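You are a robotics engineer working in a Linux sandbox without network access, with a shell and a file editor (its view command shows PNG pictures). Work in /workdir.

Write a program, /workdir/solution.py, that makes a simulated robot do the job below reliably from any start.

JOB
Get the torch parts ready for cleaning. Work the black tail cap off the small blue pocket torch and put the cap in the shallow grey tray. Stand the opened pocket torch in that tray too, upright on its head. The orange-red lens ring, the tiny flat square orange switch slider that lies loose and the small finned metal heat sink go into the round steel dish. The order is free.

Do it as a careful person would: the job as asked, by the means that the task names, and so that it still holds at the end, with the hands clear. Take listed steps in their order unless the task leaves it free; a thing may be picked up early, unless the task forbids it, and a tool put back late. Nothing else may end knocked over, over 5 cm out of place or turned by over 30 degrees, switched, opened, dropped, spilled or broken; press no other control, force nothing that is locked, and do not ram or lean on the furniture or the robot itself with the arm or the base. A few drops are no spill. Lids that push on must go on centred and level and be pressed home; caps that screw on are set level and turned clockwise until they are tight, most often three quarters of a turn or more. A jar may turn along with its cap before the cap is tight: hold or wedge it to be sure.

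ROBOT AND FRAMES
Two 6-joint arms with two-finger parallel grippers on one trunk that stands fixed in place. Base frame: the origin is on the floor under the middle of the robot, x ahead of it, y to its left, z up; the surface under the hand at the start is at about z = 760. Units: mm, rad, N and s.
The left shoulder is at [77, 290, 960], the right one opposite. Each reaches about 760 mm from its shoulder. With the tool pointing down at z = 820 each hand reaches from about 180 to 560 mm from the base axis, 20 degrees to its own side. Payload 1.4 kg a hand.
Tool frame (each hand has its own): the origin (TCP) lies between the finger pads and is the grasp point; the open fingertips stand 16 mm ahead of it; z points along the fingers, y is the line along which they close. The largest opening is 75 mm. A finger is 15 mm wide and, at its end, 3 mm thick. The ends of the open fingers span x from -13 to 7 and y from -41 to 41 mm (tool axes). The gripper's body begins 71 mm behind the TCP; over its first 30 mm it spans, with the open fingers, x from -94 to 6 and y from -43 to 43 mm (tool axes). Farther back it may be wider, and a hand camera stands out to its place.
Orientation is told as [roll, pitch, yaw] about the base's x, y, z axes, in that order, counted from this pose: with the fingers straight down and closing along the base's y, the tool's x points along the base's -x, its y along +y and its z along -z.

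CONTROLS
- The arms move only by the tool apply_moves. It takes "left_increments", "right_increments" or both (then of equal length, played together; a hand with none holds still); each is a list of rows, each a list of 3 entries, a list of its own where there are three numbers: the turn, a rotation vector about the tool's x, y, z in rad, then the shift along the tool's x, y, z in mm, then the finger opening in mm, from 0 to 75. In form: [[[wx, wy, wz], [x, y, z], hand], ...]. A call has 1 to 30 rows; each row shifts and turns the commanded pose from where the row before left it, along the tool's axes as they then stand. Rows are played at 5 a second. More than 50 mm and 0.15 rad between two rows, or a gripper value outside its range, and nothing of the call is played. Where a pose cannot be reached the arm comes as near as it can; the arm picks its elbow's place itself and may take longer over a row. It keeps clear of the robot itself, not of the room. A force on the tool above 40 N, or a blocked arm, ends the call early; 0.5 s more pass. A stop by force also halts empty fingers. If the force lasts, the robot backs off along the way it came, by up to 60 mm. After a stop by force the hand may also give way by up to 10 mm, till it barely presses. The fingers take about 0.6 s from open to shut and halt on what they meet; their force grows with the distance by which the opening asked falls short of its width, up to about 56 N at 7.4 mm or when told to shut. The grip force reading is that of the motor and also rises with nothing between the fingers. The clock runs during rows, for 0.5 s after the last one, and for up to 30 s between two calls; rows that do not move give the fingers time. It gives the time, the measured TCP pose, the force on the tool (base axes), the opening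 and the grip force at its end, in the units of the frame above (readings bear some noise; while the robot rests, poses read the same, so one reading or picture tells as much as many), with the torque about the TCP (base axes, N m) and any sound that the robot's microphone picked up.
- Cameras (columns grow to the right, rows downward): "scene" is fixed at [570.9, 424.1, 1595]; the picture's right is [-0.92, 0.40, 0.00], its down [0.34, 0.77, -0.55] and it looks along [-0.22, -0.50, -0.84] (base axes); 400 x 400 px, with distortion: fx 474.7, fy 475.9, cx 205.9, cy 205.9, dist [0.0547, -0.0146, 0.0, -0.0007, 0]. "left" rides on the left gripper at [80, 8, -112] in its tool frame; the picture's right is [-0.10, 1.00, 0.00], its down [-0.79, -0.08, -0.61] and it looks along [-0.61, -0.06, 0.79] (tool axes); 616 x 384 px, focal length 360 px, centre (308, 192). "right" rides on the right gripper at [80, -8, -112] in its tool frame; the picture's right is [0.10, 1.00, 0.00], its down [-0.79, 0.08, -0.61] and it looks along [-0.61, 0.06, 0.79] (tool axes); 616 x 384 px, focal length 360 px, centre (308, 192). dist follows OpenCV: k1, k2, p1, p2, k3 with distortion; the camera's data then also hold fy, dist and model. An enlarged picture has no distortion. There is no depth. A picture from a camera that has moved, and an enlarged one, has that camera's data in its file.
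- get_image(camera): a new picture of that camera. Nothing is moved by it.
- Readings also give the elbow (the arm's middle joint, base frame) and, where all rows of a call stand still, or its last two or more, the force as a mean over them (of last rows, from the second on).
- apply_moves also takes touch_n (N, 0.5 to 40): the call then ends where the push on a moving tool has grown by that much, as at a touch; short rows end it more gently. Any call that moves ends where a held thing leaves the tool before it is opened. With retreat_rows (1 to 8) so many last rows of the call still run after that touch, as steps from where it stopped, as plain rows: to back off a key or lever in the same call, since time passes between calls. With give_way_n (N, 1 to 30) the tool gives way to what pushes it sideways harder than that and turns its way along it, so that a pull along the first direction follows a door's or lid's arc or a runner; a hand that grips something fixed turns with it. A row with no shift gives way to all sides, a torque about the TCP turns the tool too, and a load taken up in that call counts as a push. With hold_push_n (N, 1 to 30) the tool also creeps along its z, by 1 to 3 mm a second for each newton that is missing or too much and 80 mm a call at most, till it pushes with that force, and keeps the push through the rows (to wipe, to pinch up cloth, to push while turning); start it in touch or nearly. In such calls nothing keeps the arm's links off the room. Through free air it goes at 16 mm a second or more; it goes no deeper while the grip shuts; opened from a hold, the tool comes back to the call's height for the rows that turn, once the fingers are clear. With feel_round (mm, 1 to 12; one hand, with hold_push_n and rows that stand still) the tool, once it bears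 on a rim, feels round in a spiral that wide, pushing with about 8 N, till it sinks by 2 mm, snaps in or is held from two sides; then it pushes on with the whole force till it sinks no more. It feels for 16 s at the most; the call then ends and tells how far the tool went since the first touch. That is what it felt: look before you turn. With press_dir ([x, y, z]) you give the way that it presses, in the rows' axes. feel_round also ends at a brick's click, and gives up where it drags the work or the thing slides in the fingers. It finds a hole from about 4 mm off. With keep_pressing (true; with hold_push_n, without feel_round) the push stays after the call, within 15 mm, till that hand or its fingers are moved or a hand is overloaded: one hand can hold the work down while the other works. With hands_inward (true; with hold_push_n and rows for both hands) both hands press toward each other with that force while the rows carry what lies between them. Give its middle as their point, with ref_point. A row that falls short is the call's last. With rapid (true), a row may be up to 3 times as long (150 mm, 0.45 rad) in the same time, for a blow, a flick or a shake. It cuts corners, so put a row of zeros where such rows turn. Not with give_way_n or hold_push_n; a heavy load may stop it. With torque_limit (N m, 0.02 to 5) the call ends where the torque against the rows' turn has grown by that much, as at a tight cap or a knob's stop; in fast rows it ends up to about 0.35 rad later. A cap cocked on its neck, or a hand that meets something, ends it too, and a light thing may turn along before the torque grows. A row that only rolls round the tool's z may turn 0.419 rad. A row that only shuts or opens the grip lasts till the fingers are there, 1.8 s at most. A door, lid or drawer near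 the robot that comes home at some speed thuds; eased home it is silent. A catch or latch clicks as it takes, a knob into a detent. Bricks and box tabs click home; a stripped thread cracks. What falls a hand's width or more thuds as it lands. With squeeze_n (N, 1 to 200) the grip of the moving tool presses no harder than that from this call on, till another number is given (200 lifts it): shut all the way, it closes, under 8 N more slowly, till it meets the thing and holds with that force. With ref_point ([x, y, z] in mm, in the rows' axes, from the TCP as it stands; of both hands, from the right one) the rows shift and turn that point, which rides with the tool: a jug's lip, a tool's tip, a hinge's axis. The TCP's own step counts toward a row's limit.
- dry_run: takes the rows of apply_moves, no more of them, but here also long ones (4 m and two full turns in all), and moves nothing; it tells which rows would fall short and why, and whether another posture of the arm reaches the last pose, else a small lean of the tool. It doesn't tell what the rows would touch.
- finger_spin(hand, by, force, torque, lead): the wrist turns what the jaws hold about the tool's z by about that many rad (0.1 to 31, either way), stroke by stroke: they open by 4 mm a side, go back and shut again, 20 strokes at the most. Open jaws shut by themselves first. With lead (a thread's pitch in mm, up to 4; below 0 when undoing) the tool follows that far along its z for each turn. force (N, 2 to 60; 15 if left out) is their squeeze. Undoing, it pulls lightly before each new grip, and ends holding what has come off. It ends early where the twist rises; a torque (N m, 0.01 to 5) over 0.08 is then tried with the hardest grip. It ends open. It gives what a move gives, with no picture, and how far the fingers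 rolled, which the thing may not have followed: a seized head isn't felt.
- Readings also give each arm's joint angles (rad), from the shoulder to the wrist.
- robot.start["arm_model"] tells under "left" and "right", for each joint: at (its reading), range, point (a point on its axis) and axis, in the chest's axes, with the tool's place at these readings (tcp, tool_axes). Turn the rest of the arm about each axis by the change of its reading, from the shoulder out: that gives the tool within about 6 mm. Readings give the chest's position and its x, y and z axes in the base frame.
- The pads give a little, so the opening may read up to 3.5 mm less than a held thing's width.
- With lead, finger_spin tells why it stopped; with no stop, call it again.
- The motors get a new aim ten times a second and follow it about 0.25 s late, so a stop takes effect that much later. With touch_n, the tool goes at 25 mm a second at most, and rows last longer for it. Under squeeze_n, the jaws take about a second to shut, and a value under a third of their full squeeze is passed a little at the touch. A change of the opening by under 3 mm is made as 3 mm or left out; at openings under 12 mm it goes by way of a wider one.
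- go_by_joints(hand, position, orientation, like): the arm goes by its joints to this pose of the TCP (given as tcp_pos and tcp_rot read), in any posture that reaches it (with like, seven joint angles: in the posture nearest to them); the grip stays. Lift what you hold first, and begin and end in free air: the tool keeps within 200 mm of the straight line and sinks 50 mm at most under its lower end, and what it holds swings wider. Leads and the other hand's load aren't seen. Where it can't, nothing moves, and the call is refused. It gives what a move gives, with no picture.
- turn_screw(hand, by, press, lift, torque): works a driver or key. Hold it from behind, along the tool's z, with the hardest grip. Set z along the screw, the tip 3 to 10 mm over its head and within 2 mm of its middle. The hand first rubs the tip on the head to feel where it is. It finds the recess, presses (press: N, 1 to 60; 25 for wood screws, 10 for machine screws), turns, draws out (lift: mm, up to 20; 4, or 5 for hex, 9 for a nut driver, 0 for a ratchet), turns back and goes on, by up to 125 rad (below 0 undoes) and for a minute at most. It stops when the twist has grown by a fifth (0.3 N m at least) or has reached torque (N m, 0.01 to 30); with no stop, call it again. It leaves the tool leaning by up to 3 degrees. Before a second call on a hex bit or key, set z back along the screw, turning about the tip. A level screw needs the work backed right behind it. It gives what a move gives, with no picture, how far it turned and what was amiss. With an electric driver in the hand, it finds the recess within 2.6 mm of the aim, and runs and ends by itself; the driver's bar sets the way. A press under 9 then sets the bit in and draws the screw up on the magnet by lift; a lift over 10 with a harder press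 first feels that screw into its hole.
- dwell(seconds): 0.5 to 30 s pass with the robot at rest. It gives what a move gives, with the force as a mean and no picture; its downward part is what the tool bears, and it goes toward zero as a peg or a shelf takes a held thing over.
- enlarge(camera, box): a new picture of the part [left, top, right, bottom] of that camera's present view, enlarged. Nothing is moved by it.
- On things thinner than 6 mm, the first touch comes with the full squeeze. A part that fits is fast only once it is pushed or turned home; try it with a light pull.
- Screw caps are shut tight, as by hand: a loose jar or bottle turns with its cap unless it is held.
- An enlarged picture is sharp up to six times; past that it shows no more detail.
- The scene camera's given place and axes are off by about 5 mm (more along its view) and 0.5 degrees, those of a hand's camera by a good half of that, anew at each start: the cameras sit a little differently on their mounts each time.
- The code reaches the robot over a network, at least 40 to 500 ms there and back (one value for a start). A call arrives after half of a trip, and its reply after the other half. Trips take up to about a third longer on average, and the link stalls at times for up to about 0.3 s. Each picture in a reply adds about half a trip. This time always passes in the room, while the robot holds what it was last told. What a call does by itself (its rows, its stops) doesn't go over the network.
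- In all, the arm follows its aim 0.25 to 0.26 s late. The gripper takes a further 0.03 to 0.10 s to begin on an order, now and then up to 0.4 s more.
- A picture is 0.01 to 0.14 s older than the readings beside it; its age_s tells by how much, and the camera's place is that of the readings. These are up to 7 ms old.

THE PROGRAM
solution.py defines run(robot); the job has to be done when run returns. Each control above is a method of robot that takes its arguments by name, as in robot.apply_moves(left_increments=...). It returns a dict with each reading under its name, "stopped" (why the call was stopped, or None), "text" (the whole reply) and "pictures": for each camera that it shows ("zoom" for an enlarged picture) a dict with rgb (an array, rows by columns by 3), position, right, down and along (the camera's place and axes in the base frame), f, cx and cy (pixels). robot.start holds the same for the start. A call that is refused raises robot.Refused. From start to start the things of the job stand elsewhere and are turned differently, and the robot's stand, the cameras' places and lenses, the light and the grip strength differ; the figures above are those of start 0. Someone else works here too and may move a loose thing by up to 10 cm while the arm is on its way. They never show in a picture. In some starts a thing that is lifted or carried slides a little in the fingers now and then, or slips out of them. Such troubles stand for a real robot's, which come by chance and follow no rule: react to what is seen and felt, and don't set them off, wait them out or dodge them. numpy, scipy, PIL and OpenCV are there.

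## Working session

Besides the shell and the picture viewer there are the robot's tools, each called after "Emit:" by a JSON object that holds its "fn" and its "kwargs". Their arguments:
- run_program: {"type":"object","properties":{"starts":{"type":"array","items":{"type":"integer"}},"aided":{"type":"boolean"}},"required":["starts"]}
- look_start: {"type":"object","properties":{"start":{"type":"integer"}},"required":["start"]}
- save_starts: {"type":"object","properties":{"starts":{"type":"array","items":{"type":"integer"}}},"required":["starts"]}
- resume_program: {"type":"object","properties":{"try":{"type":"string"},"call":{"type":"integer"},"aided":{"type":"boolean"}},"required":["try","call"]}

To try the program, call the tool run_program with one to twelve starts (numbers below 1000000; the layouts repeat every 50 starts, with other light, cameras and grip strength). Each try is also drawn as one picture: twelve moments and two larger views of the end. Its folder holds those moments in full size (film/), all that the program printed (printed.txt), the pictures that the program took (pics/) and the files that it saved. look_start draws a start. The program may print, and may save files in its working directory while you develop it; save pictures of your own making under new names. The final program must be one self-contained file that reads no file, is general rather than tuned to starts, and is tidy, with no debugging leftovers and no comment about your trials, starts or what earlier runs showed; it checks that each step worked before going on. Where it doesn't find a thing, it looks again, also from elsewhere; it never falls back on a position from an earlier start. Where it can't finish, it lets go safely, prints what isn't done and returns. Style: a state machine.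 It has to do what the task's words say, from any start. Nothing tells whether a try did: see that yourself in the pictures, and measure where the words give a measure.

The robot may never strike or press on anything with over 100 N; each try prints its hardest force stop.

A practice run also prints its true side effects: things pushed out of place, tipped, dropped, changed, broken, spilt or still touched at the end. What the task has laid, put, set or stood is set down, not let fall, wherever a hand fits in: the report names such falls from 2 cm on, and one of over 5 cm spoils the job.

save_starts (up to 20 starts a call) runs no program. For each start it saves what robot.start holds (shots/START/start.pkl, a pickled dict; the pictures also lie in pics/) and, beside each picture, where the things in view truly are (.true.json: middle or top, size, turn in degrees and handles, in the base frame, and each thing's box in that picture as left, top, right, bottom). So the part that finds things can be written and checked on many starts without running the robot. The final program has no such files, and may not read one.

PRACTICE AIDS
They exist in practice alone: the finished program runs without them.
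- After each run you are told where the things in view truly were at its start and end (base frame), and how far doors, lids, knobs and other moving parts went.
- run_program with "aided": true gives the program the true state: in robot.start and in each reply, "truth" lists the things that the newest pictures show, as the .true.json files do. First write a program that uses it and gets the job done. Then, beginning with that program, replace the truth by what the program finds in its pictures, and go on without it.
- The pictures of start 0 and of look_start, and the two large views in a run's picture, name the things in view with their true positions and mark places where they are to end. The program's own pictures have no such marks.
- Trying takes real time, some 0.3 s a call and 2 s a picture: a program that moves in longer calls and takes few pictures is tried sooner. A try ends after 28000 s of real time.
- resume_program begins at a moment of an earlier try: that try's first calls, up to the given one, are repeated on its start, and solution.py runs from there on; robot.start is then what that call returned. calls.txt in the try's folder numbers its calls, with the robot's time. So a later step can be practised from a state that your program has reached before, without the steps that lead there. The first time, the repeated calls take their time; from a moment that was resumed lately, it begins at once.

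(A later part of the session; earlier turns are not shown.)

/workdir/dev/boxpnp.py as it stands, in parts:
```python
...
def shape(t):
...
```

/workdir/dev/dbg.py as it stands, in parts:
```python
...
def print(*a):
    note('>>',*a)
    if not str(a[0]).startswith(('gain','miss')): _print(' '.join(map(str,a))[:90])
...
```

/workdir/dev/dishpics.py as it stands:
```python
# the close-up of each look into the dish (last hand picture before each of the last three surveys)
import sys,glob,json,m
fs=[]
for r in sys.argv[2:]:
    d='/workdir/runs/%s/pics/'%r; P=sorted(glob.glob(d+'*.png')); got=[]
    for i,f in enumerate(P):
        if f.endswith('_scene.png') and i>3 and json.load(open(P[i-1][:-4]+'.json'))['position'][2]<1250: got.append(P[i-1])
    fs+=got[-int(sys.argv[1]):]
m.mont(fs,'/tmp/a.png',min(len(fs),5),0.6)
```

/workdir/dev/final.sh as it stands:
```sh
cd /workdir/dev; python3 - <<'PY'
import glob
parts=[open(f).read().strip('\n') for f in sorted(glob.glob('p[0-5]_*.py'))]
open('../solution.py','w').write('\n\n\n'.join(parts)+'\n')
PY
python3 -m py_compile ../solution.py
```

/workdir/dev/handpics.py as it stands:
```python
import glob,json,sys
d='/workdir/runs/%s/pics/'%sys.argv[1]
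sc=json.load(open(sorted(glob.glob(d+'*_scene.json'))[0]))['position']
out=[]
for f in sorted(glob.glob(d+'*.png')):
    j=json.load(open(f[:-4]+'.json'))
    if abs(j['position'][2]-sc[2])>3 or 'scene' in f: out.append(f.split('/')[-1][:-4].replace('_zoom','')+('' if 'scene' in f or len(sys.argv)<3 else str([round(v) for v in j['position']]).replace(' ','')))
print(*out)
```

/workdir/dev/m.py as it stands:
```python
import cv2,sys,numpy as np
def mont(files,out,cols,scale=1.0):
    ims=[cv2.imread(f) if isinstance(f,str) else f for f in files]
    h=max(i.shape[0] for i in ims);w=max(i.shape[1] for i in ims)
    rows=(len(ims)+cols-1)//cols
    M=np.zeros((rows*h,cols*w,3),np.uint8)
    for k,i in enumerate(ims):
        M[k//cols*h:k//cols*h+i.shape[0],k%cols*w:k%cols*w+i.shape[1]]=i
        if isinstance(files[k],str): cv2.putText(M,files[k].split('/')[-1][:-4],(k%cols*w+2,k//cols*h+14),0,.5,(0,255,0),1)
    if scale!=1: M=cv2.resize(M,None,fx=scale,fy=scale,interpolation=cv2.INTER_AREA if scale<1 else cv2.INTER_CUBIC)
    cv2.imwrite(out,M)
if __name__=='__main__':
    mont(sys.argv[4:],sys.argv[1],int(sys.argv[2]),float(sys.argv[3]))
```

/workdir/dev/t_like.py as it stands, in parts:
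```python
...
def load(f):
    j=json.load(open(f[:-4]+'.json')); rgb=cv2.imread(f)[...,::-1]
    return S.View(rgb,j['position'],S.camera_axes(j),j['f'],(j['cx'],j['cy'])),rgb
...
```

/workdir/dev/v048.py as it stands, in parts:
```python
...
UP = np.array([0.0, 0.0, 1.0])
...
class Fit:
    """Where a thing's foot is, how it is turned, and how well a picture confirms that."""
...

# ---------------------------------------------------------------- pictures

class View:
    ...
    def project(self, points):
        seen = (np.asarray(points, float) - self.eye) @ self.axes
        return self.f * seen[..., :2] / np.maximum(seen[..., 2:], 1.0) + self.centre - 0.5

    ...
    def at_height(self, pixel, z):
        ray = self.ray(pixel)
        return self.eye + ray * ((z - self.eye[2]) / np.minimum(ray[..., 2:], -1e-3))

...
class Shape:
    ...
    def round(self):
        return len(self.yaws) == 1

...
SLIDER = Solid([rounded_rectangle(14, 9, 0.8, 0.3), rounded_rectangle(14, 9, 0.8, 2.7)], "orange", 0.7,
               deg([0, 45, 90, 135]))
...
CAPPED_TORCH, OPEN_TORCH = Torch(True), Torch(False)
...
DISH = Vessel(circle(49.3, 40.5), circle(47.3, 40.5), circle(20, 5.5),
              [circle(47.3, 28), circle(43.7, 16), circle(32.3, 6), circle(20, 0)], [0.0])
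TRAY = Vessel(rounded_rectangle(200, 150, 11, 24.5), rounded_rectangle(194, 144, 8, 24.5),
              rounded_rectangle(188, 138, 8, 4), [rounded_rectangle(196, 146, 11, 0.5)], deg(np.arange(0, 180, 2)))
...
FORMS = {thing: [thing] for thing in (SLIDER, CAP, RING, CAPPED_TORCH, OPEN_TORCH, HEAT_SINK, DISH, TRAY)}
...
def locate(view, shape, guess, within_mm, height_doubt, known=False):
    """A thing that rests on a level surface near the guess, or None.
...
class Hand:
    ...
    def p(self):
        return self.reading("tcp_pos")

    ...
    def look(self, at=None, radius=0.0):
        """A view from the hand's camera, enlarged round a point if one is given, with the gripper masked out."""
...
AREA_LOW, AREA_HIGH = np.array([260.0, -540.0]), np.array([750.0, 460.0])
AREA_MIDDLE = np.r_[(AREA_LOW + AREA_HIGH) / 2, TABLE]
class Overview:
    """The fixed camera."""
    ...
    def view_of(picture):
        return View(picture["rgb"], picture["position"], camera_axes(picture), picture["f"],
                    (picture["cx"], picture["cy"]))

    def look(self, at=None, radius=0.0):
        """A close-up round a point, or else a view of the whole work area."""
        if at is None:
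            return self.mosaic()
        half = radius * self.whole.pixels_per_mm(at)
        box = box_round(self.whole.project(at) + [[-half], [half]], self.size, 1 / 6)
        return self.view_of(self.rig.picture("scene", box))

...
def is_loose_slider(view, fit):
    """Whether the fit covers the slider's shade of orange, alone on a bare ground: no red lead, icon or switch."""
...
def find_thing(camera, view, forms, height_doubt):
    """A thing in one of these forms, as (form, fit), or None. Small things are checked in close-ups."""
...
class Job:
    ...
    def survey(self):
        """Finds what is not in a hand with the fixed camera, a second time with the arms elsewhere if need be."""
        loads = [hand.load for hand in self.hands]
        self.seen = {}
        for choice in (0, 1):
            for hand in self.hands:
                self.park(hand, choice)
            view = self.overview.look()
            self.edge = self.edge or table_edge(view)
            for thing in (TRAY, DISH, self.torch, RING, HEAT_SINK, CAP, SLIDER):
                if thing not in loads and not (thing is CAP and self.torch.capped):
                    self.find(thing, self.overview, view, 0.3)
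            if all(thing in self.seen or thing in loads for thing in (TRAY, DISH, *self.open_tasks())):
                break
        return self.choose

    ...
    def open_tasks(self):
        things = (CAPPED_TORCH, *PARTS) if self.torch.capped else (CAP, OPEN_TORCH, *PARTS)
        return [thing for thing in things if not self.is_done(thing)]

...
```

Emit:
{"fn": "run_program", "kwargs": {"starts": [171,172,173,174,175,176,177,178,179,180,184,185]}}

```text
start 171: the program ran to its end; ended at 419 s after 295 calls; force stops 0; side effects: none; picture: runs/051_start171/film.png
truly, at the start (base frame, mm): pocket torch middle [438.0, -107.0, 798.0], turned 75.0 degrees; parts tray top [521.0, -314.0, 764.0], turned 102.0 degrees; lens ring middle [466.0, -24.0, 765.0], turned -164.0 degrees; steel dish middle [572.0, 237.0, 781.0], turned 96.0 degrees; switch cap middle [409.0, 97.0, 761.0], turned 120.0 degrees; used heat sink middle [412.0, 324.0, 766.0], turned -94.0 degrees; torch tail cap middle [438.0, -107.0, 844.0], turned 75.0 degrees; pocket torch switch middle [453.0, -111.0, 802.0], slid to -0.0 (shut 0.0, open 6.0); parts tray middle [521.0, -314.0, 772.0], turned 102.0 degrees
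truly, at the end (base frame, mm): pocket torch middle [524.0, -372.0, 802.0], turned 32.0 degrees; parts tray top [522.0, -318.0, 764.0], turned 102.0 degrees; lens ring middle [575.0, 240.0, 787.0], turned -136.0 degrees; steel dish middle [574.0, 237.0, 781.0], turned 96.0 degrees; switch cap middle [587.0, 234.0, 768.0], turned 173.0 degrees; used heat sink middle [575.0, 241.0, 775.0], turned -98.0 degrees; torch tail cap middle [512.0, -279.0, 772.0], turned 50.0 degrees; parts tray middle [522.0, -318.0, 772.0], turned 102.0 degrees
truly, parts that move: pocket torch switch slides from 0 (shut) to 6 (open) mm: -0 at the start, -0 to -0 on the way, -0 at the end; volume knob turns from 0 (shut) to 270 (open) degrees: 70 at the start, 70 to 70 on the way, 70 at the end; bass knob turns from -135 (shut) to 135 (open) degrees: -0 at the start, -0 to -0 on the way, -0 at the end; treble knob turns from -135 (shut) to 135 (open) degrees: 50 at the start, 50 to 50 on the way, 50 at the end; red clip jaw turns from 0 (shut) to 14 (open) degrees: -0 at the start, -0 to -0 on the way, -0 at the end; cell tester sliding contact slides from 0 (shut) to 12 (open) mm: 0 at the start, 0 to 0 on the way, 0 at the end
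take: the heat sink is not where it was

start 172: the program ran to its end; ended at 422 s after 326 calls; force stops 0; side effects: none; picture: runs/051_start172/film.png
truly, at the start (base frame, mm): pocket torch middle [530.0, 67.0, 798.0], turned -43.0 degrees; parts tray top [515.0, -285.0, 764.0], turned -92.0 degrees; lens ring middle [481.0, -38.0, 765.0], turned -111.0 degrees; steel dish middle [631.0, 55.0, 781.0], turned -112.0 degrees; switch cap middle [532.0, 252.0, 761.0], turned 162.0 degrees; used heat sink middle [424.0, 189.0, 766.0], turned -6.0 degrees; torch tail cap middle [530.0, 67.0, 844.0], turned -43.0 degrees; pocket torch switch middle [520.0, 56.0, 802.0], slid to -0.0 (shut 0.0, open 6.0); parts tray middle [515.0, -285.0, 772.0], turned -92.0 degrees
truly, at the end (base frame, mm): pocket torch middle [522.0, -238.0, 802.0], turned -67.0 degrees; parts tray top [515.0, -285.0, 764.0], turned -92.0 degrees; lens ring middle [625.0, 50.0, 784.0], turned -91.0 degrees; steel dish middle [635.0, 49.0, 781.0], turned -113.0 degrees; used heat sink middle [641.0, 44.0, 776.0], turned -22.0 degrees; torch tail cap middle [512.0, -324.0, 772.0], turned -82.0 degrees; pocket torch switch middle [509.0, -244.0, 806.0], slid to -0.0 (shut 0.0, open 6.0); parts tray middle [515.0, -285.0, 772.0], turned -92.0 degrees
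truly, parts that move: pocket torch switch slides from 0 (shut) to 6 (open) mm: -0 at the start, -0 to -0 on the way, -0 at the end; bass knob turns from -135 (shut) to 135 (open) degrees: -0 at the start, -0 to -0 on the way, -0 at the end; volume knob turns from 0 (shut) to 270 (open) degrees: 70 at the start, 70 to 70 on the way, 70 at the end; treble knob turns from -135 (shut) to 135 (open) degrees: 50 at the start, 50 to 50 on the way, 50 at the end; red clip jaw turns from 0 (shut) to 14 (open) degrees: -0 at the start, -0 to -0 on the way, -0 at the end; cell tester sliding contact slides from 0 (shut) to 12 (open) mm: 0 at the start, 0 to 0 on the way, 0 at the end; small black clip jaw turns from 0 (shut) to 14 (open) degrees: -0 at the start, -0 to -0 on the way, -0 at the end

start 173: the program ran to its end; ended at 343 s after 267 calls; force stops 0; side effects: none; picture: runs/051_start173/film.png
truly, at the start (base frame, mm): pocket torch middle [561.0, -52.0, 798.0], turned -82.0 degrees; parts tray top [435.0, -293.0, 764.0], turned 79.0 degrees; lens ring middle [416.0, -33.0, 765.0], turned -79.0 degrees; steel dish middle [568.0, 95.0, 781.0], turned -16.0 degrees; switch cap middle [391.0, 153.0, 761.0], turned -39.0 degrees; used heat sink middle [470.0, 233.0, 766.0], turned 168.0 degrees; parts tray middle [435.0, -293.0, 772.0], turned 79.0 degrees; torch tail cap middle [561.0, -52.0, 844.0], turned -82.0 degrees; pocket torch switch middle [546.0, -54.0, 802.0], slid to -0.0 (shut 0.0, open 6.0)
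truly, at the end (base frame, mm): pocket torch middle [442.0, -240.0, 802.0], turned -102.0 degrees; parts tray top [436.0, -289.0, 764.0], turned 79.0 degrees; lens ring middle [579.0, 90.0, 789.0], turned -53.0 degrees; steel dish middle [571.0, 93.0, 781.0], turned -15.0 degrees; switch cap middle [582.0, 87.0, 768.0], turned -22.0 degrees; used heat sink middle [571.0, 91.0, 775.0], turned 158.0 degrees; torch tail cap middle [426.0, -331.0, 772.0], turned -112.0 degrees; pocket torch switch middle [427.0, -237.0, 806.0], slid to -0.0 (shut 0.0, open 6.0); parts tray middle [436.0, -289.0, 772.0], turned 79.0 degrees
truly, parts that move: pocket torch switch slides from 0 (shut) to 6 (open) mm: -0 at the start, -0 to -0 on the way, -0 at the end; volume knob turns from 0 (shut) to 270 (open) degrees: 70 at the start, 70 to 70 on the way, 70 at the end; bass knob turns from -135 (shut) to 135 (open) degrees: -0 at the start, -0 to -0 on the way, -0 at the end; treble knob turns from -135 (shut) to 135 (open) degrees: 50 at the start, 50 to 50 on the way, 50 at the end; red clip jaw turns from 0 (shut) to 14 (open) degrees: -0 at the start, -0 to -0 on the way, -0 at the end

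start 174: the program ran to its end; ended at 428 s after 323 calls; force stops 0; side effects: none; picture: runs/051_start174/film.png
truly, at the start (base frame, mm): pocket torch middle [425.0, -109.0, 798.0], turned -17.0 degrees; parts tray top [470.0, -322.0, 764.0], turned 48.0 degrees; lens ring middle [412.0, 6.0, 765.0], turned -179.0 degrees; steel dish middle [585.0, -18.0, 781.0], turned -45.0 degrees; switch cap middle [589.0, 162.0, 761.0], turned 65.0 degrees; used heat sink middle [505.0, 240.0, 766.0], turned -95.0 degrees; torch tail cap middle [425.0, -109.0, 844.0], turned -17.0 degrees; pocket torch switch middle [421.0, -124.0, 802.0], slid to -0.0 (shut 0.0, open 6.0); parts tray middle [470.0, -322.0, 772.0], turned 48.0 degrees
truly, at the end (base frame, mm): pocket torch middle [500.0, -281.0, 802.0], turned -41.0 degrees; parts tray top [470.0, -322.0, 764.0], turned 48.0 degrees; lens ring middle [589.0, -13.0, 786.0], turned -163.0 degrees; steel dish middle [590.0, -18.0, 781.0], turned -41.0 degrees; switch cap middle [601.0, -24.0, 768.0], turned 64.0 degrees; used heat sink middle [592.0, -20.0, 775.0], turned -117.0 degrees; torch tail cap middle [451.0, -361.0, 772.0], turned -46.0 degrees; pocket torch switch middle [490.0, -292.0, 806.0], slid to -0.0 (shut 0.0, open 6.0); parts tray middle [470.0, -322.0, 772.0], turned 48.0 degrees
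truly, parts that move: pocket torch switch slides from 0 (shut) to 6 (open) mm: -0 at the start, -0 to -0 on the way, -0 at the end; volume knob turns from 0 (shut) to 270 (open) degrees: 70 at the start, 70 to 70 on the way, 70 at the end; bass knob turns from -135 (shut) to 135 (open) degrees: -0 at the start, -0 to -0 on the way, -0 at the end; treble knob turns from -135 (shut) to 135 (open) degrees: 50 at the start, 50 to 50 on the way, 50 at the end; red clip jaw turns from 0 (shut) to 14 (open) degrees: -0 at the start, -0 to -0 on the way, -0 at the end; small black clip jaw turns from 0 (shut) to 14 (open) degrees: -0 at the start, -0 to -0 on the way, -0 at the end

start 175: the program ran to its end; ended at 455 s after 299 calls; force stops 0; side effects: none; picture: runs/051_start175/film.png
truly, at the start (base frame, mm): pocket torch middle [547.0, -176.0, 798.0], turned -161.0 degrees; parts tray top [397.0, -265.0, 764.0], turned -99.0 degrees; lens ring middle [418.0, -62.0, 765.0], turned 127.0 degrees; steel dish middle [412.0, 53.0, 781.0], turned 157.0 degrees; switch cap middle [420.0, 207.0, 761.0], turned -104.0 degrees; used heat sink middle [512.0, 333.0, 766.0], turned -97.0 degrees; parts tray middle [397.0, -265.0, 772.0], turned -99.0 degrees; torch tail cap middle [547.0, -176.0, 844.0], turned -161.0 degrees; block battery middle [605.0, -529.0, 768.0], turned 82.0 degrees
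truly, at the end (base frame, mm): pocket torch middle [400.0, -223.0, 802.0], turned -165.0 degrees; parts tray top [397.0, -265.0, 764.0], turned -99.0 degrees; lens ring middle [425.0, 46.0, 789.0], turned 136.0 degrees; steel dish middle [413.0, 52.0, 781.0], turned 157.0 degrees; switch cap middle [423.0, 46.0, 768.0], turned -124.0 degrees; used heat sink middle [415.0, 52.0, 775.0], turned -124.0 degrees; torch tail cap middle [393.0, -313.0, 772.0], turned -173.0 degrees; parts tray middle [397.0, -265.0, 772.0], turned -99.0 degrees; pocket torch switch middle [396.0, -208.0, 806.0], slid to -0.0 (shut 0.0, open 6.0); sponge middle [470.0, 650.0, 776.0]; stylus middle [620.0, -351.0, 764.0], turned 75.0 degrees
truly, parts that move: pocket torch switch slides from 0 (shut) to 6 (open) mm: -0 at the start, -0 to -0 on the way, -0 at the end; red clip jaw turns from 0 (shut) to 14 (open) degrees: -0 at the start, -0 to -0 on the way, -0 at the end; torch slide switch slides from 0 (shut) to 4 (open) mm: 0 at the start, 0 to 0 on the way, 0 at the end; volume knob turns from 0 (shut) to 270 (open) degrees: 70 at the start, 70 to 70 on the way, 70 at the end; bass knob turns from -135 (shut) to 135 (open) degrees: -0 at the start, -0 to -0 on the way, -0 at the end; treble knob turns from -135 (shut) to 135 (open) degrees: 50 at the start, 50 to 50 on the way, 50 at the end; cell tester sliding contact slides from 0 (shut) to 12 (open) mm: 0 at the start, 0 to 0 on the way, 0 at the end; phone power button slides from 0 (shut) to 0 (open) mm: -0 at the start, -0 to -0 on the way, -0 at the end

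start 176: the program ran to its end; ended at 766 s after 661 calls; force stops 0; side effects: none; picture: runs/051_start176/film.png
truly, at the start (base frame, mm): pocket torch middle [456.0, -50.0, 798.0], turned -85.0 degrees; parts tray top [542.0, -222.0, 764.0], turned -104.0 degrees; lens ring middle [447.0, 21.0, 765.0], turned 75.0 degrees; steel dish middle [575.0, 68.0, 781.0], turned 8.0 degrees; switch cap middle [396.0, 294.0, 761.0], turned 140.0 degrees; used heat sink middle [479.0, 166.0, 766.0], turned 178.0 degrees; torch tail cap middle [456.0, -50.0, 844.0], turned -85.0 degrees; pocket torch switch middle [441.0, -51.0, 802.0], slid to -0.0 (shut 0.0, open 6.0); parts tray middle [542.0, -222.0, 772.0], turned -104.0 degrees
truly, at the end (base frame, mm): pocket torch middle [556.0, -179.0, 802.0], turned -103.0 degrees; parts tray top [543.0, -216.0, 764.0], turned -103.0 degrees; lens ring middle [588.0, 62.0, 784.0], turned 88.0 degrees; steel dish middle [580.0, 66.0, 781.0], turned 9.0 degrees; switch cap middle [590.0, 58.0, 768.0], turned 158.0 degrees; used heat sink middle [568.0, 67.0, 773.0], turned 158.0 degrees; torch tail cap middle [521.0, -262.0, 772.0], turned -116.0 degrees; pocket torch switch middle [541.0, -176.0, 806.0], slid to -0.0 (shut 0.0, open 6.0); parts tray middle [543.0, -216.0, 772.0], turned -103.0 degrees
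truly, parts that move: pocket torch switch slides from 0 (shut) to 6 (open) mm: -0 at the start, -0 to -0 on the way, -0 at the end; volume knob turns from 0 (shut) to 270 (open) degrees: 70 at the start, 70 to 70 on the way, 70 at the end; bass knob turns from -135 (shut) to 135 (open) degrees: -0 at the start, -0 to -0 on the way, -0 at the end; treble knob turns from -135 (shut) to 135 (open) degrees: 50 at the start, 50 to 50 on the way, 50 at the end; red clip jaw turns from 0 (shut) to 14 (open) degrees: -0 at the start, -0 to -0 on the way, -0 at the end; cell tester sliding contact slides from 0 (shut) to 12 (open) mm: 0 at the start, 0 to 0 on the way, 0 at the end; small black clip jaw turns from 0 (shut) to 14 (open) degrees: -0 at the start, -0 to -0 on the way, -0 at the end
take: the switch slider is not where it was
take: the opened pocket torch is not where it was
take: the opened pocket torch is not where it was
take: the opened pocket torch is not where it was

start 177: the program ran to its end; ended at 349 s after 276 calls; force stops 0; side effects: none; picture: runs/051_start177/film.png
truly, at the start (base frame, mm): pocket torch middle [597.0, -47.0, 798.0], turned 143.0 degrees; parts tray top [460.0, -212.0, 764.0], turned -54.0 degrees; lens ring middle [479.0, -24.0, 765.0], turned -142.0 degrees; steel dish middle [616.0, 207.0, 781.0], turned 85.0 degrees; switch cap middle [509.0, 193.0, 761.0], turned -101.0 degrees; used heat sink middle [507.0, 230.0, 766.0], turned 84.0 degrees; parts tray middle [460.0, -212.0, 772.0], turned -54.0 degrees; torch tail cap middle [597.0, -47.0, 844.0], turned 143.0 degrees; pocket torch switch middle [606.0, -35.0, 802.0], slid to -0.0 (shut 0.0, open 6.0)
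truly, at the end (base frame, mm): pocket torch middle [481.0, -240.0, 802.0], turned 124.0 degrees; parts tray top [460.0, -211.0, 764.0], turned -54.0 degrees; lens ring middle [614.0, 207.0, 783.0], turned -119.0 degrees; steel dish middle [619.0, 206.0, 781.0], turned 85.0 degrees; switch cap middle [638.0, 202.0, 768.0], turned -11.0 degrees; used heat sink middle [630.0, 205.0, 776.0], turned 78.0 degrees; torch tail cap middle [425.0, -171.0, 772.0], turned 140.0 degrees; parts tray middle [460.0, -211.0, 772.0], turned -54.0 degrees
truly, parts that move: pocket torch switch slides from 0 (shut) to 6 (open) mm: -0 at the start, -0 to -0 on the way, -0 at the end; red clip jaw turns from 0 (shut) to 14 (open) degrees: -0 at the start, -0 to -0 on the way, -0 at the end; volume knob turns from 0 (shut) to 270 (open) degrees: 70 at the start, 70 to 70 on the way, 70 at the end; bass knob turns from -135 (shut) to 135 (open) degrees: -0 at the start, -0 to -0 on the way, -0 at the end; treble knob turns from -135 (shut) to 135 (open) degrees: 50 at the start, 50 to 50 on the way, 50 at the end; small black clip jaw turns from 0 (shut) to 14 (open) degrees: -0 at the start, -0 to -0 on the way, -0 at the end

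start 178: the program ran to its end; ended at 349 s after 282 calls; force stops 0; side effects: none; picture: runs/051_start178/film.png
truly, at the start (base frame, mm): pocket torch middle [350.0, -132.0, 798.0], turned 131.0 degrees; parts tray top [449.0, -312.0, 764.0], turned -129.0 degrees; lens ring middle [409.0, -12.0, 765.0], turned -16.0 degrees; steel dish middle [519.0, 26.0, 781.0], turned -108.0 degrees; switch cap middle [390.0, 139.0, 761.0], turned -45.0 degrees; used heat sink middle [497.0, 210.0, 766.0], turned 164.0 degrees; torch tail cap middle [350.0, -132.0, 844.0], turned 131.0 degrees; pocket torch switch middle [361.0, -122.0, 802.0], slid to -0.0 (shut 0.0, open 6.0); parts tray middle [449.0, -312.0, 772.0], turned -129.0 degrees; stylus middle [620.0, -401.0, 764.0], turned 75.0 degrees; treble knob middle [649.0, 52.0, 771.0], turned to 50.0 degrees (shut -135.0, open 135.0); bass knob middle [654.0, 33.0, 771.0], turned to -0.0 degrees (shut -135.0, open 135.0); torch reflector middle [711.0, -257.0, 777.0], turned -58.0 degrees; volume knob middle [658.0, 14.0, 771.0], turned to 70.0 degrees (shut 0.0, open 270.0)
truly, at the end (base frame, mm): pocket torch middle [489.0, -281.0, 802.0], turned 104.0 degrees; parts tray top [449.0, -312.0, 764.0], turned -129.0 degrees; lens ring middle [528.0, 20.0, 788.0], turned 19.0 degrees; steel dish middle [520.0, 25.0, 781.0], turned -107.0 degrees; switch cap middle [527.0, 15.0, 768.0], turned -28.0 degrees; used heat sink middle [515.0, 23.0, 775.0], turned 152.0 degrees; torch tail cap middle [430.0, -351.0, 772.0], turned 91.0 degrees; parts tray middle [449.0, -312.0, 772.0], turned -129.0 degrees; pocket torch switch middle [503.0, -277.0, 806.0], slid to -0.0 (shut 0.0, open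 6.0); stylus middle [620.0, -401.0, 764.0], turned 75.0 degrees
truly, parts that move: pocket torch switch slides from 0 (shut) to 6 (open) mm: -0 at the start, -0 to -0 on the way, -0 at the end; treble knob turns from -135 (shut) to 135 (open) degrees: 50 at the start, 50 to 50 on the way, 50 at the end; bass knob turns from -135 (shut) to 135 (open) degrees: -0 at the start, -0 to -0 on the way, -0 at the end; volume knob turns from 0 (shut) to 270 (open) degrees: 70 at the start, 70 to 70 on the way, 70 at the end; red clip jaw turns from 0 (shut) to 14 (open) degrees: -0 at the start, -0 to -0 on the way, -0 at the end

start 179: the program ran to its end; ended at 421 s after 326 calls; force stops 0; side effects: none; picture: runs/051_start179/film.png
truly, at the start (base frame, mm): pocket torch middle [564.0, -58.0, 798.0], turned -88.0 degrees; parts tray top [488.0, -260.0, 764.0], turned 145.0 degrees; lens ring middle [448.0, -96.0, 765.0], turned 5.0 degrees; steel dish middle [622.0, 77.0, 781.0], turned 56.0 degrees; switch cap middle [383.0, 190.0, 761.0], turned 38.0 degrees; used heat sink middle [629.0, 227.0, 766.0], turned 99.0 degrees; torch tail cap middle [564.0, -58.0, 844.0], turned -88.0 degrees; parts tray middle [488.0, -260.0, 772.0], turned 145.0 degrees; pocket torch switch middle [549.0, -59.0, 802.0], slid to -0.0 (shut 0.0, open 6.0)
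truly, at the end (base frame, mm): pocket torch middle [526.0, -277.0, 802.0], turned -107.0 degrees; parts tray top [487.0, -252.0, 764.0], turned 145.0 degrees; lens ring middle [628.0, 76.0, 788.0], turned 29.0 degrees; steel dish middle [627.0, 77.0, 781.0], turned 57.0 degrees; switch cap middle [641.0, 77.0, 768.0], turned -22.0 degrees; used heat sink middle [628.0, 82.0, 775.0], turned 68.0 degrees; torch tail cap middle [453.0, -227.0, 772.0], turned -103.0 degrees; pocket torch switch middle [512.0, -273.0, 806.0], slid to -0.0 (shut 0.0, open 6.0); parts tray middle [487.0, -252.0, 772.0], turned 145.0 degrees; sponge middle [520.0, 600.0, 776.0]
truly, parts that move: pocket torch switch slides from 0 (shut) to 6 (open) mm: -0 at the start, -0 to -0 on the way, -0 at the end; volume knob turns from 0 (shut) to 270 (open) degrees: 70 at the start, 70 to 70 on the way, 70 at the end; bass knob turns from -135 (shut) to 135 (open) degrees: -0 at the start, -0 to -0 on the way, -0 at the end; treble knob turns from -135 (shut) to 135 (open) degrees: 50 at the start, 50 to 50 on the way, 50 at the end; red clip jaw turns from 0 (shut) to 14 (open) degrees: -0 at the start, -0 to -0 on the way, -0 at the end; cell tester sliding contact slides from 0 (shut) to 12 (open) mm: 0 at the start, 0 to 0 on the way, 0 at the end; phone power button slides from 0 (shut) to 0 (open) mm: -0 at the start, -0 to -0 on the way, -0 at the end; small black clip jaw turns from 0 (shut) to 14 (open) degrees: -0 at the start, -0 to -0 on the way, -0 at the end
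take: the heat sink is not where it was

start 180: the program ran to its end; ended at 355 s after 274 calls; force stops 0; side effects: none; picture: runs/051_start180/film.png
truly, at the start (base frame, mm): pocket torch middle [466.0, -134.0, 798.0], turned -178.0 degrees; parts tray top [525.0, -348.0, 764.0], turned 7.0 degrees; lens ring middle [408.0, -57.0, 765.0], turned 13.0 degrees; steel dish middle [532.0, 87.0, 781.0], turned 105.0 degrees; switch cap middle [368.0, 153.0, 761.0], turned 33.0 degrees; used heat sink middle [524.0, 214.0, 766.0], turned -159.0 degrees; torch tail cap middle [466.0, -134.0, 844.0], turned -178.0 degrees; pocket torch switch middle [465.0, -119.0, 802.0], slid to -0.0 (shut 0.0, open 6.0); parts tray middle [525.0, -348.0, 772.0], turned 7.0 degrees; stylus middle [670.0, -351.0, 764.0], turned 75.0 degrees
truly, at the end (base frame, mm): pocket torch middle [566.0, -345.0, 802.0], turned 154.0 degrees; parts tray top [525.0, -348.0, 764.0], turned 7.0 degrees; lens ring middle [535.0, 87.0, 788.0], turned 33.0 degrees; steel dish middle [532.0, 87.0, 781.0], turned 105.0 degrees; switch cap middle [544.0, 85.0, 768.0], turned -24.0 degrees; used heat sink middle [543.0, 82.0, 776.0], turned 156.0 degrees; torch tail cap middle [476.0, -356.0, 772.0], turned 151.0 degrees; parts tray middle [525.0, -348.0, 772.0], turned 7.0 degrees
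truly, parts that move: pocket torch switch slides from 0 (shut) to 6 (open) mm: -0 at the start, -0 to -0 on the way, -0 at the end; volume knob turns from 0 (shut) to 270 (open) degrees: 70 at the start, 70 to 70 on the way, 70 at the end; red clip jaw turns from 0 (shut) to 14 (open) degrees: -0 at the start, -0 to -0 on the way, -0 at the end; bass knob turns from -135 (shut) to 135 (open) degrees: -0 at the start, -0 to -0 on the way, -0 at the end; treble knob turns from -135 (shut) to 135 (open) degrees: 50 at the start, 50 to 50 on the way, 50 at the end; phone power button slides from 0 (shut) to 0 (open) mm: -0 at the start, -0 to -0 on the way, -0 at the end

start 184: the program ran to its end; ended at 415 s after 301 calls; force stops 0; side effects: none; picture: runs/051_start184/film.png
truly, at the start (base frame, mm): pocket torch middle [435.0, 10.0, 798.0], turned -140.0 degrees; parts tray top [468.0, -167.0, 764.0], turned 76.0 degrees; lens ring middle [423.0, 197.0, 765.0], turned -95.0 degrees; steel dish middle [576.0, 144.0, 781.0], turned -102.0 degrees; switch cap middle [476.0, 132.0, 761.0], turned -135.0 degrees; used heat sink middle [522.0, 307.0, 766.0], turned 99.0 degrees; torch tail cap middle [435.0, 10.0, 844.0], turned -140.0 degrees; parts tray middle [468.0, -167.0, 772.0], turned 76.0 degrees
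truly, at the end (base frame, mm): pocket torch middle [484.0, -121.0, 802.0], turned -157.0 degrees; parts tray top [468.0, -167.0, 764.0], turned 76.0 degrees; lens ring middle [585.0, 141.0, 788.0], turned -97.0 degrees; steel dish middle [578.0, 144.0, 781.0], turned -103.0 degrees; switch cap middle [588.0, 141.0, 768.0], turned 161.0 degrees; used heat sink middle [590.0, 144.0, 776.0], turned 72.0 degrees; torch tail cap middle [460.0, -200.0, 772.0], turned -169.0 degrees; parts tray middle [468.0, -167.0, 772.0], turned 76.0 degrees
truly, parts that move: pocket torch switch slides from 0 (shut) to 6 (open) mm: -0 at the start, -0 to -0 on the way, -0 at the end; volume knob turns from 0 (shut) to 270 (open) degrees: 70 at the start, 70 to 70 on the way, 70 at the end; bass knob turns from -135 (shut) to 135 (open) degrees: -0 at the start, -0 to -0 on the way, -0 at the end; treble knob turns from -135 (shut) to 135 (open) degrees: 50 at the start, 50 to 50 on the way, 50 at the end; red clip jaw turns from 0 (shut) to 14 (open) degrees: -0 at the start, -0 to -0 on the way, -0 at the end; small black clip jaw turns from 0 (shut) to 14 (open) degrees: -0 at the start, -0 to -0 on the way, -0 at the end
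take: the switch slider is not where it was

start 185: the program ran to its end; ended at 441 s after 272 calls; force stops 0; side effects: none; picture: runs/051_start185/film.png
truly, at the start (base frame, mm): pocket torch middle [492.0, -82.0, 798.0], turned 129.0 degrees; parts tray top [366.0, -307.0, 764.0], turned -89.0 degrees; lens ring middle [411.0, -38.0, 765.0], turned 7.0 degrees; steel dish middle [553.0, 157.0, 781.0], turned -94.0 degrees; switch cap middle [366.0, 9.0, 761.0], turned -175.0 degrees; used heat sink middle [520.0, 264.0, 766.0], turned -166.0 degrees; torch tail cap middle [492.0, -82.0, 844.0], turned 129.0 degrees; parts tray middle [366.0, -307.0, 772.0], turned -89.0 degrees
truly, at the end (base frame, mm): pocket torch middle [367.0, -262.0, 802.0], turned 117.0 degrees; parts tray top [366.0, -307.0, 764.0], turned -89.0 degrees; lens ring middle [556.0, 157.0, 787.0], turned 30.0 degrees; steel dish middle [556.0, 157.0, 781.0], turned -94.0 degrees; switch cap middle [570.0, 155.0, 768.0], turned 169.0 degrees; used heat sink middle [557.0, 156.0, 775.0], turned 169.0 degrees; torch tail cap middle [373.0, -348.0, 772.0], turned 91.0 degrees; parts tray middle [366.0, -307.0, 772.0], turned -89.0 degrees; sponge middle [470.0, 650.0, 776.0]; stylus middle [620.0, -351.0, 764.0], turned 75.0 degrees
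truly, parts that move: volume knob turns from 0 (shut) to 270 (open) degrees: 70 at the start, 70 to 70 on the way, 70 at the end; bass knob turns from -135 (shut) to 135 (open) degrees: -0 at the start, -0 to -0 on the way, -0 at the end; red clip jaw turns from 0 (shut) to 14 (open) degrees: -0 at the start, -0 to -0 on the way, -0 at the end; treble knob turns from -135 (shut) to 135 (open) degrees: 50 at the start, 50 to 50 on the way, 50 at the end; pocket torch switch slides from 0 (shut) to 6 (open) mm: -0 at the start, -0 to -0 on the way, -0 at the end
```

```bash
cd /workdir/dev; python3 handpics.py 051_start176 1 | tr ' ' '\n' | awk 'NR>32' | tr '\n' ' ' | cut -c1-1500; python3 dishpics.py 3 051_start172; python3 m.py /tmp/dish_172.png 1 0.7 /tmp/a.png
```

```text
147[420,-186,878] 155[380,-266,1012] 156[380,-266,1012] 158[428,-219,938] 160[428,-219,938] 168[434,-214,929] 171_scene 200_scene 219[309,394,989] 221[311,379,919] 223[317,370,886] 228[321,367,865] 234[415,153,992] 236[462,122,902] 247[411,152,997] 248[411,152,997] 250_scene 278_scene 295[441,-305,976] 300_scene 327_scene 345[343,174,983] 348[356,172,930] 351[359,171,906] 361[370,171,864] 366[414,152,991] 368[461,120,912] 379[407,151,993] 380[407,151,993] 382_scene 408_scene 433[375,-176,934] 438_scene 464_scene 489[455,-84,946] 492[433,-153,879] 498_scene 524_scene 549[345,114,985] 552[350,92,929] 555[355,90,904] 560[362,85,867] 566[418,150,984] 569[466,120,904] 578[416,149,999] 579[416,149,999] 581_scene 609_scene 637[444,-62,934] 640[420,-91,870] 646_scene 674_scene 
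```

View /tmp/dish_172.png

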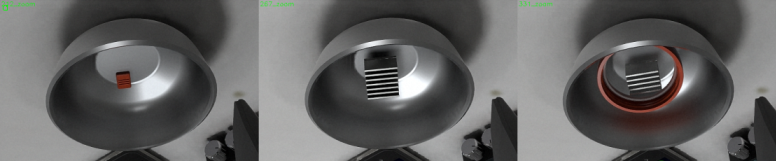

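View /workdir/runs/051_start176/film.png

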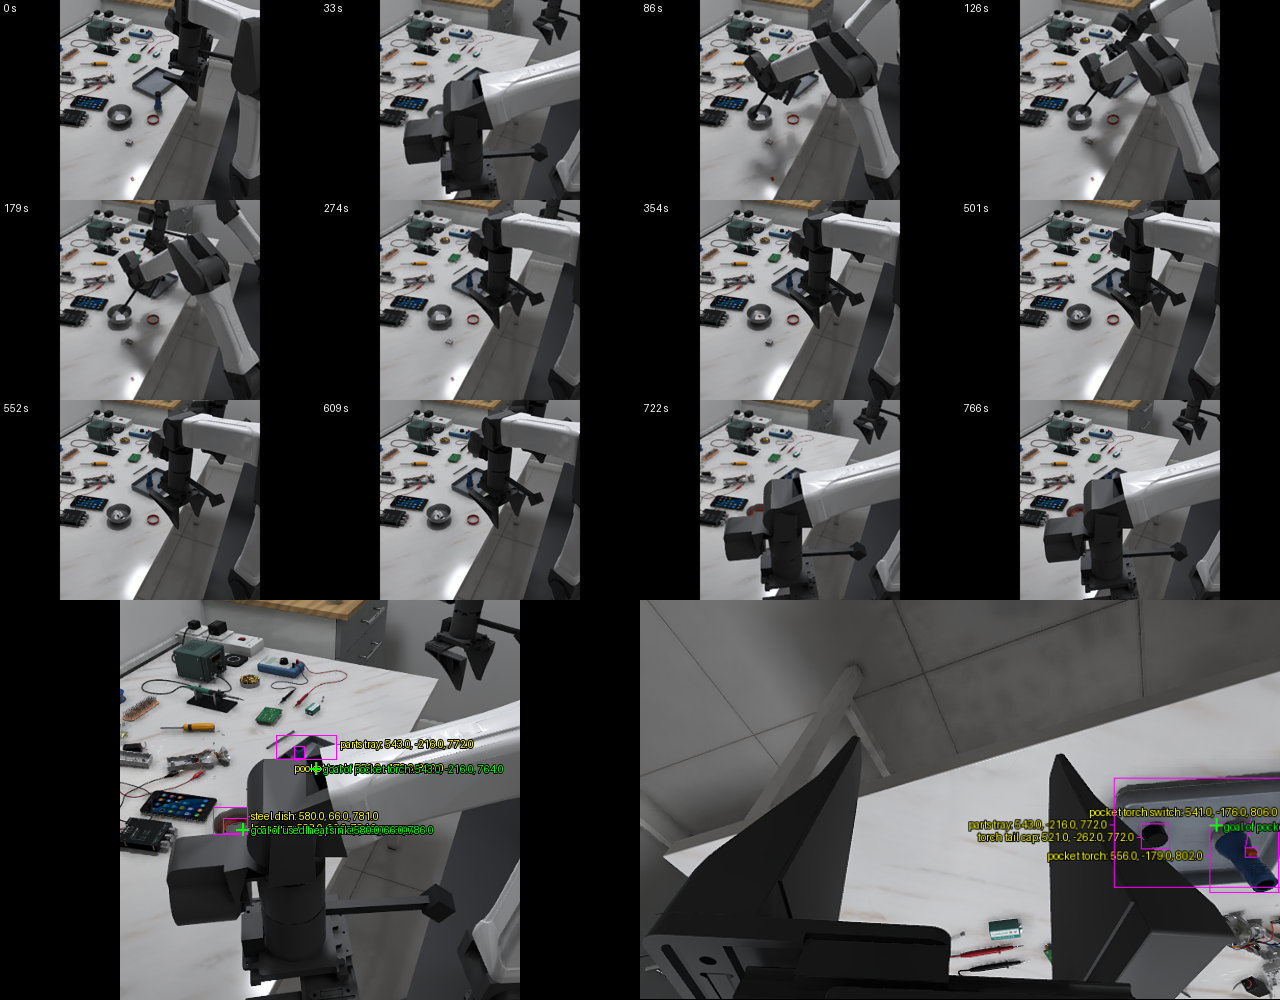

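```bash
cd /workdir/dev; cat > t_176.py <<'EOF'
import sys,glob,json,pickle,importlib.util,numpy as np,cv2
sys.path.insert(0,'/workdir'); from solution import *
d='/workdir/runs/%s/pics/'%sys.argv[1]
def pic(f):
    j=json.load(open(f[:-4]+'.json')); j['rgb']=cv2.imread(f)[:,:,::-1].copy(); return j
P=sorted(glob.glob(d+'*.png'),key=lambda f:int(f.split('/')[-1].split('_')[0]))
first=[f for f in P if f.endswith('_scene.png')]
class Rg:
    start={'pictures':{'scene':pic(first[0])}}
    def picture(s,c,box=None): s.i+=1; return pic(P[s.i-1])
rig=Rg(); ov=Overview(rig); crops=[]
for f in first:
    n=int(f.split('/')[-1][:3])
    if n<int(sys.argv[2]): continue
    rig.i=P.index(f); v=ov.look(); out=[]
    t=find_thing(ov,v,FORMS[TRAY],0.3); out.append('tray '+('%s %.2f'%(t[1].p[:2].round(),t[1].support) if t else '-'))
    for form in FORMS[OPEN_TORCH]:
        fit=locate(v,form,Fit(AREA_MIDDLE),(AREA_HIGH-AREA_LOW)/2,0.3)
        out.append('%s %.2f'%(fit.p[:2].round(),fit.support) if fit else '-')
    print(n,*out,sep=' | ')
    c=np.int32(v.project([556,-179,790])); crops.append(np.uint8(np.clip(v.rgb,0,255))[max(c[1]-70,0):c[1]+70,max(c[0]-70,0):c[0]+70,::-1].copy())
import m; m.mont(crops[:4],'/tmp/t176.png',4,1.3)
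EOF
python3 t_176.py 051_start176 370
```

```text
382 | tray - | - | [ 598. -233.] 0.65
408 | tray [ 554. -209.] 0.45 | [ 571. -182.] 0.73 | [ 587. -215.] 0.58
438 | tray - | - | [ 598. -233.] 0.70
464 | tray [ 554. -210.] 0.45 | [ 571. -182.] 0.75 | [ 587. -215.] 0.60
498 | tray - | - | [ 598. -234.] 0.63
524 | tray - | [ 570. -183.] 0.75 | -
581 | tray - | - | [ 598. -234.] 0.63
609 | tray [ 554. -210.] 0.46 | [ 570. -183.] 0.74 | -
646 | tray - | - | [ 598. -234.] 0.64
674 | tray - | [ 570. -183.] 0.75 | [ 601. -233.] 0.55
```

```bash
cd /workdir/dev && cat > t_176b.py <<'EOF'
import sys; sys.argv=['','051_start176','9999']
exec(open('t_176.py').read().split('for f in first:')[0])
import m; out=[]
for f in P:
    n=int(f.split('/')[-1][:3])
    if 250<n<295 and 'zoom' in f:
        j=pic(f); v=Overview.view_of(j)
        if j['f']<2000: continue
        spot=v.at_height(np.array(j['rgb'].shape[1::-1])/2,761.5)-UP*1.5
        fit=locate(v,SLIDER,Fit(spot),15,0.3)
        if fit and fit.support>0.55:
            print(n,fit.p.round(),'%.2f'%fit.support,is_loose_slider(v,fit)); out.append(f)
m.mont(out+[d+'295_zoom.png'],'/tmp/t176b.png',4,0.45)
EOF
python3 t_176b.py
```

```text
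274 [ 582. -230.  760.] 0.82 True
```

View /tmp/t176b.png

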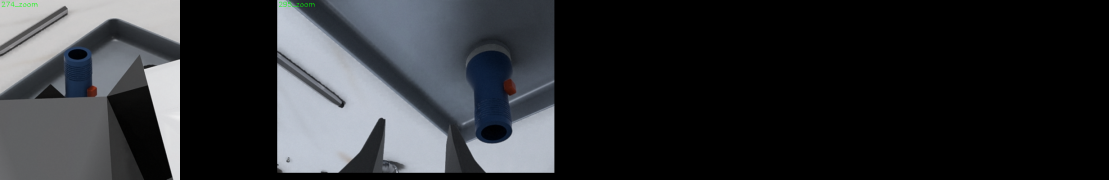

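```bash
cd /workdir/dev && python3 - <<'PY'
s=open('p5_job.py').read()
old="""        loads = [hand.load for hand in self.hands]
        self.seen = {}
"""
new="""        loads, doubts = [hand.load for hand in self.hands], Counter()
        self.seen = {}
"""
assert old in s; s=s.replace(old,new)
old="""            if all(thing in self.seen or thing in loads for thing in (TRAY, DISH, *self.open_tasks())):
                break
"""
new="""            for thing in self.placed.intersection(self.open_tasks()):
                doubts[thing] += 1
                if doubts[thing] < 2:  # an arm in the way can mislead: both views must show that it has strayed
                    del self.seen[thing]
            if not doubts and all(thing in self.seen or thing in loads for thing in (TRAY, DISH, *self.open_tasks())):
                break
"""
assert old in s; s=s.replace(old,new)
open('p5_job.py','w').write(s)
PY
sh final.sh; cp ../solution.py v052.py; awk 'length>120' ../solution.py | wc -l; diff v048.py v052.py; md5sum v052.py
```

```text
0
1344c1344
<         loads = [hand.load for hand in self.hands]
---
>         loads, doubts = [hand.load for hand in self.hands], Counter()
1354c1354,1358
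<             if all(thing in self.seen or thing in loads for thing in (TRAY, DISH, *self.open_tasks())):
---
>             for thing in self.placed.intersection(self.open_tasks()):
>                 doubts[thing] += 1
>                 if doubts[thing] < 2:  # an arm in the way can mislead: both views must show that it has strayed
>                     del self.seen[thing]
>             if not doubts and all(thing in self.seen or thing in loads for thing in (TRAY, DISH, *self.open_tasks())):
bacfafea0408c953f87abade3c6aa3b5  v052.py
```

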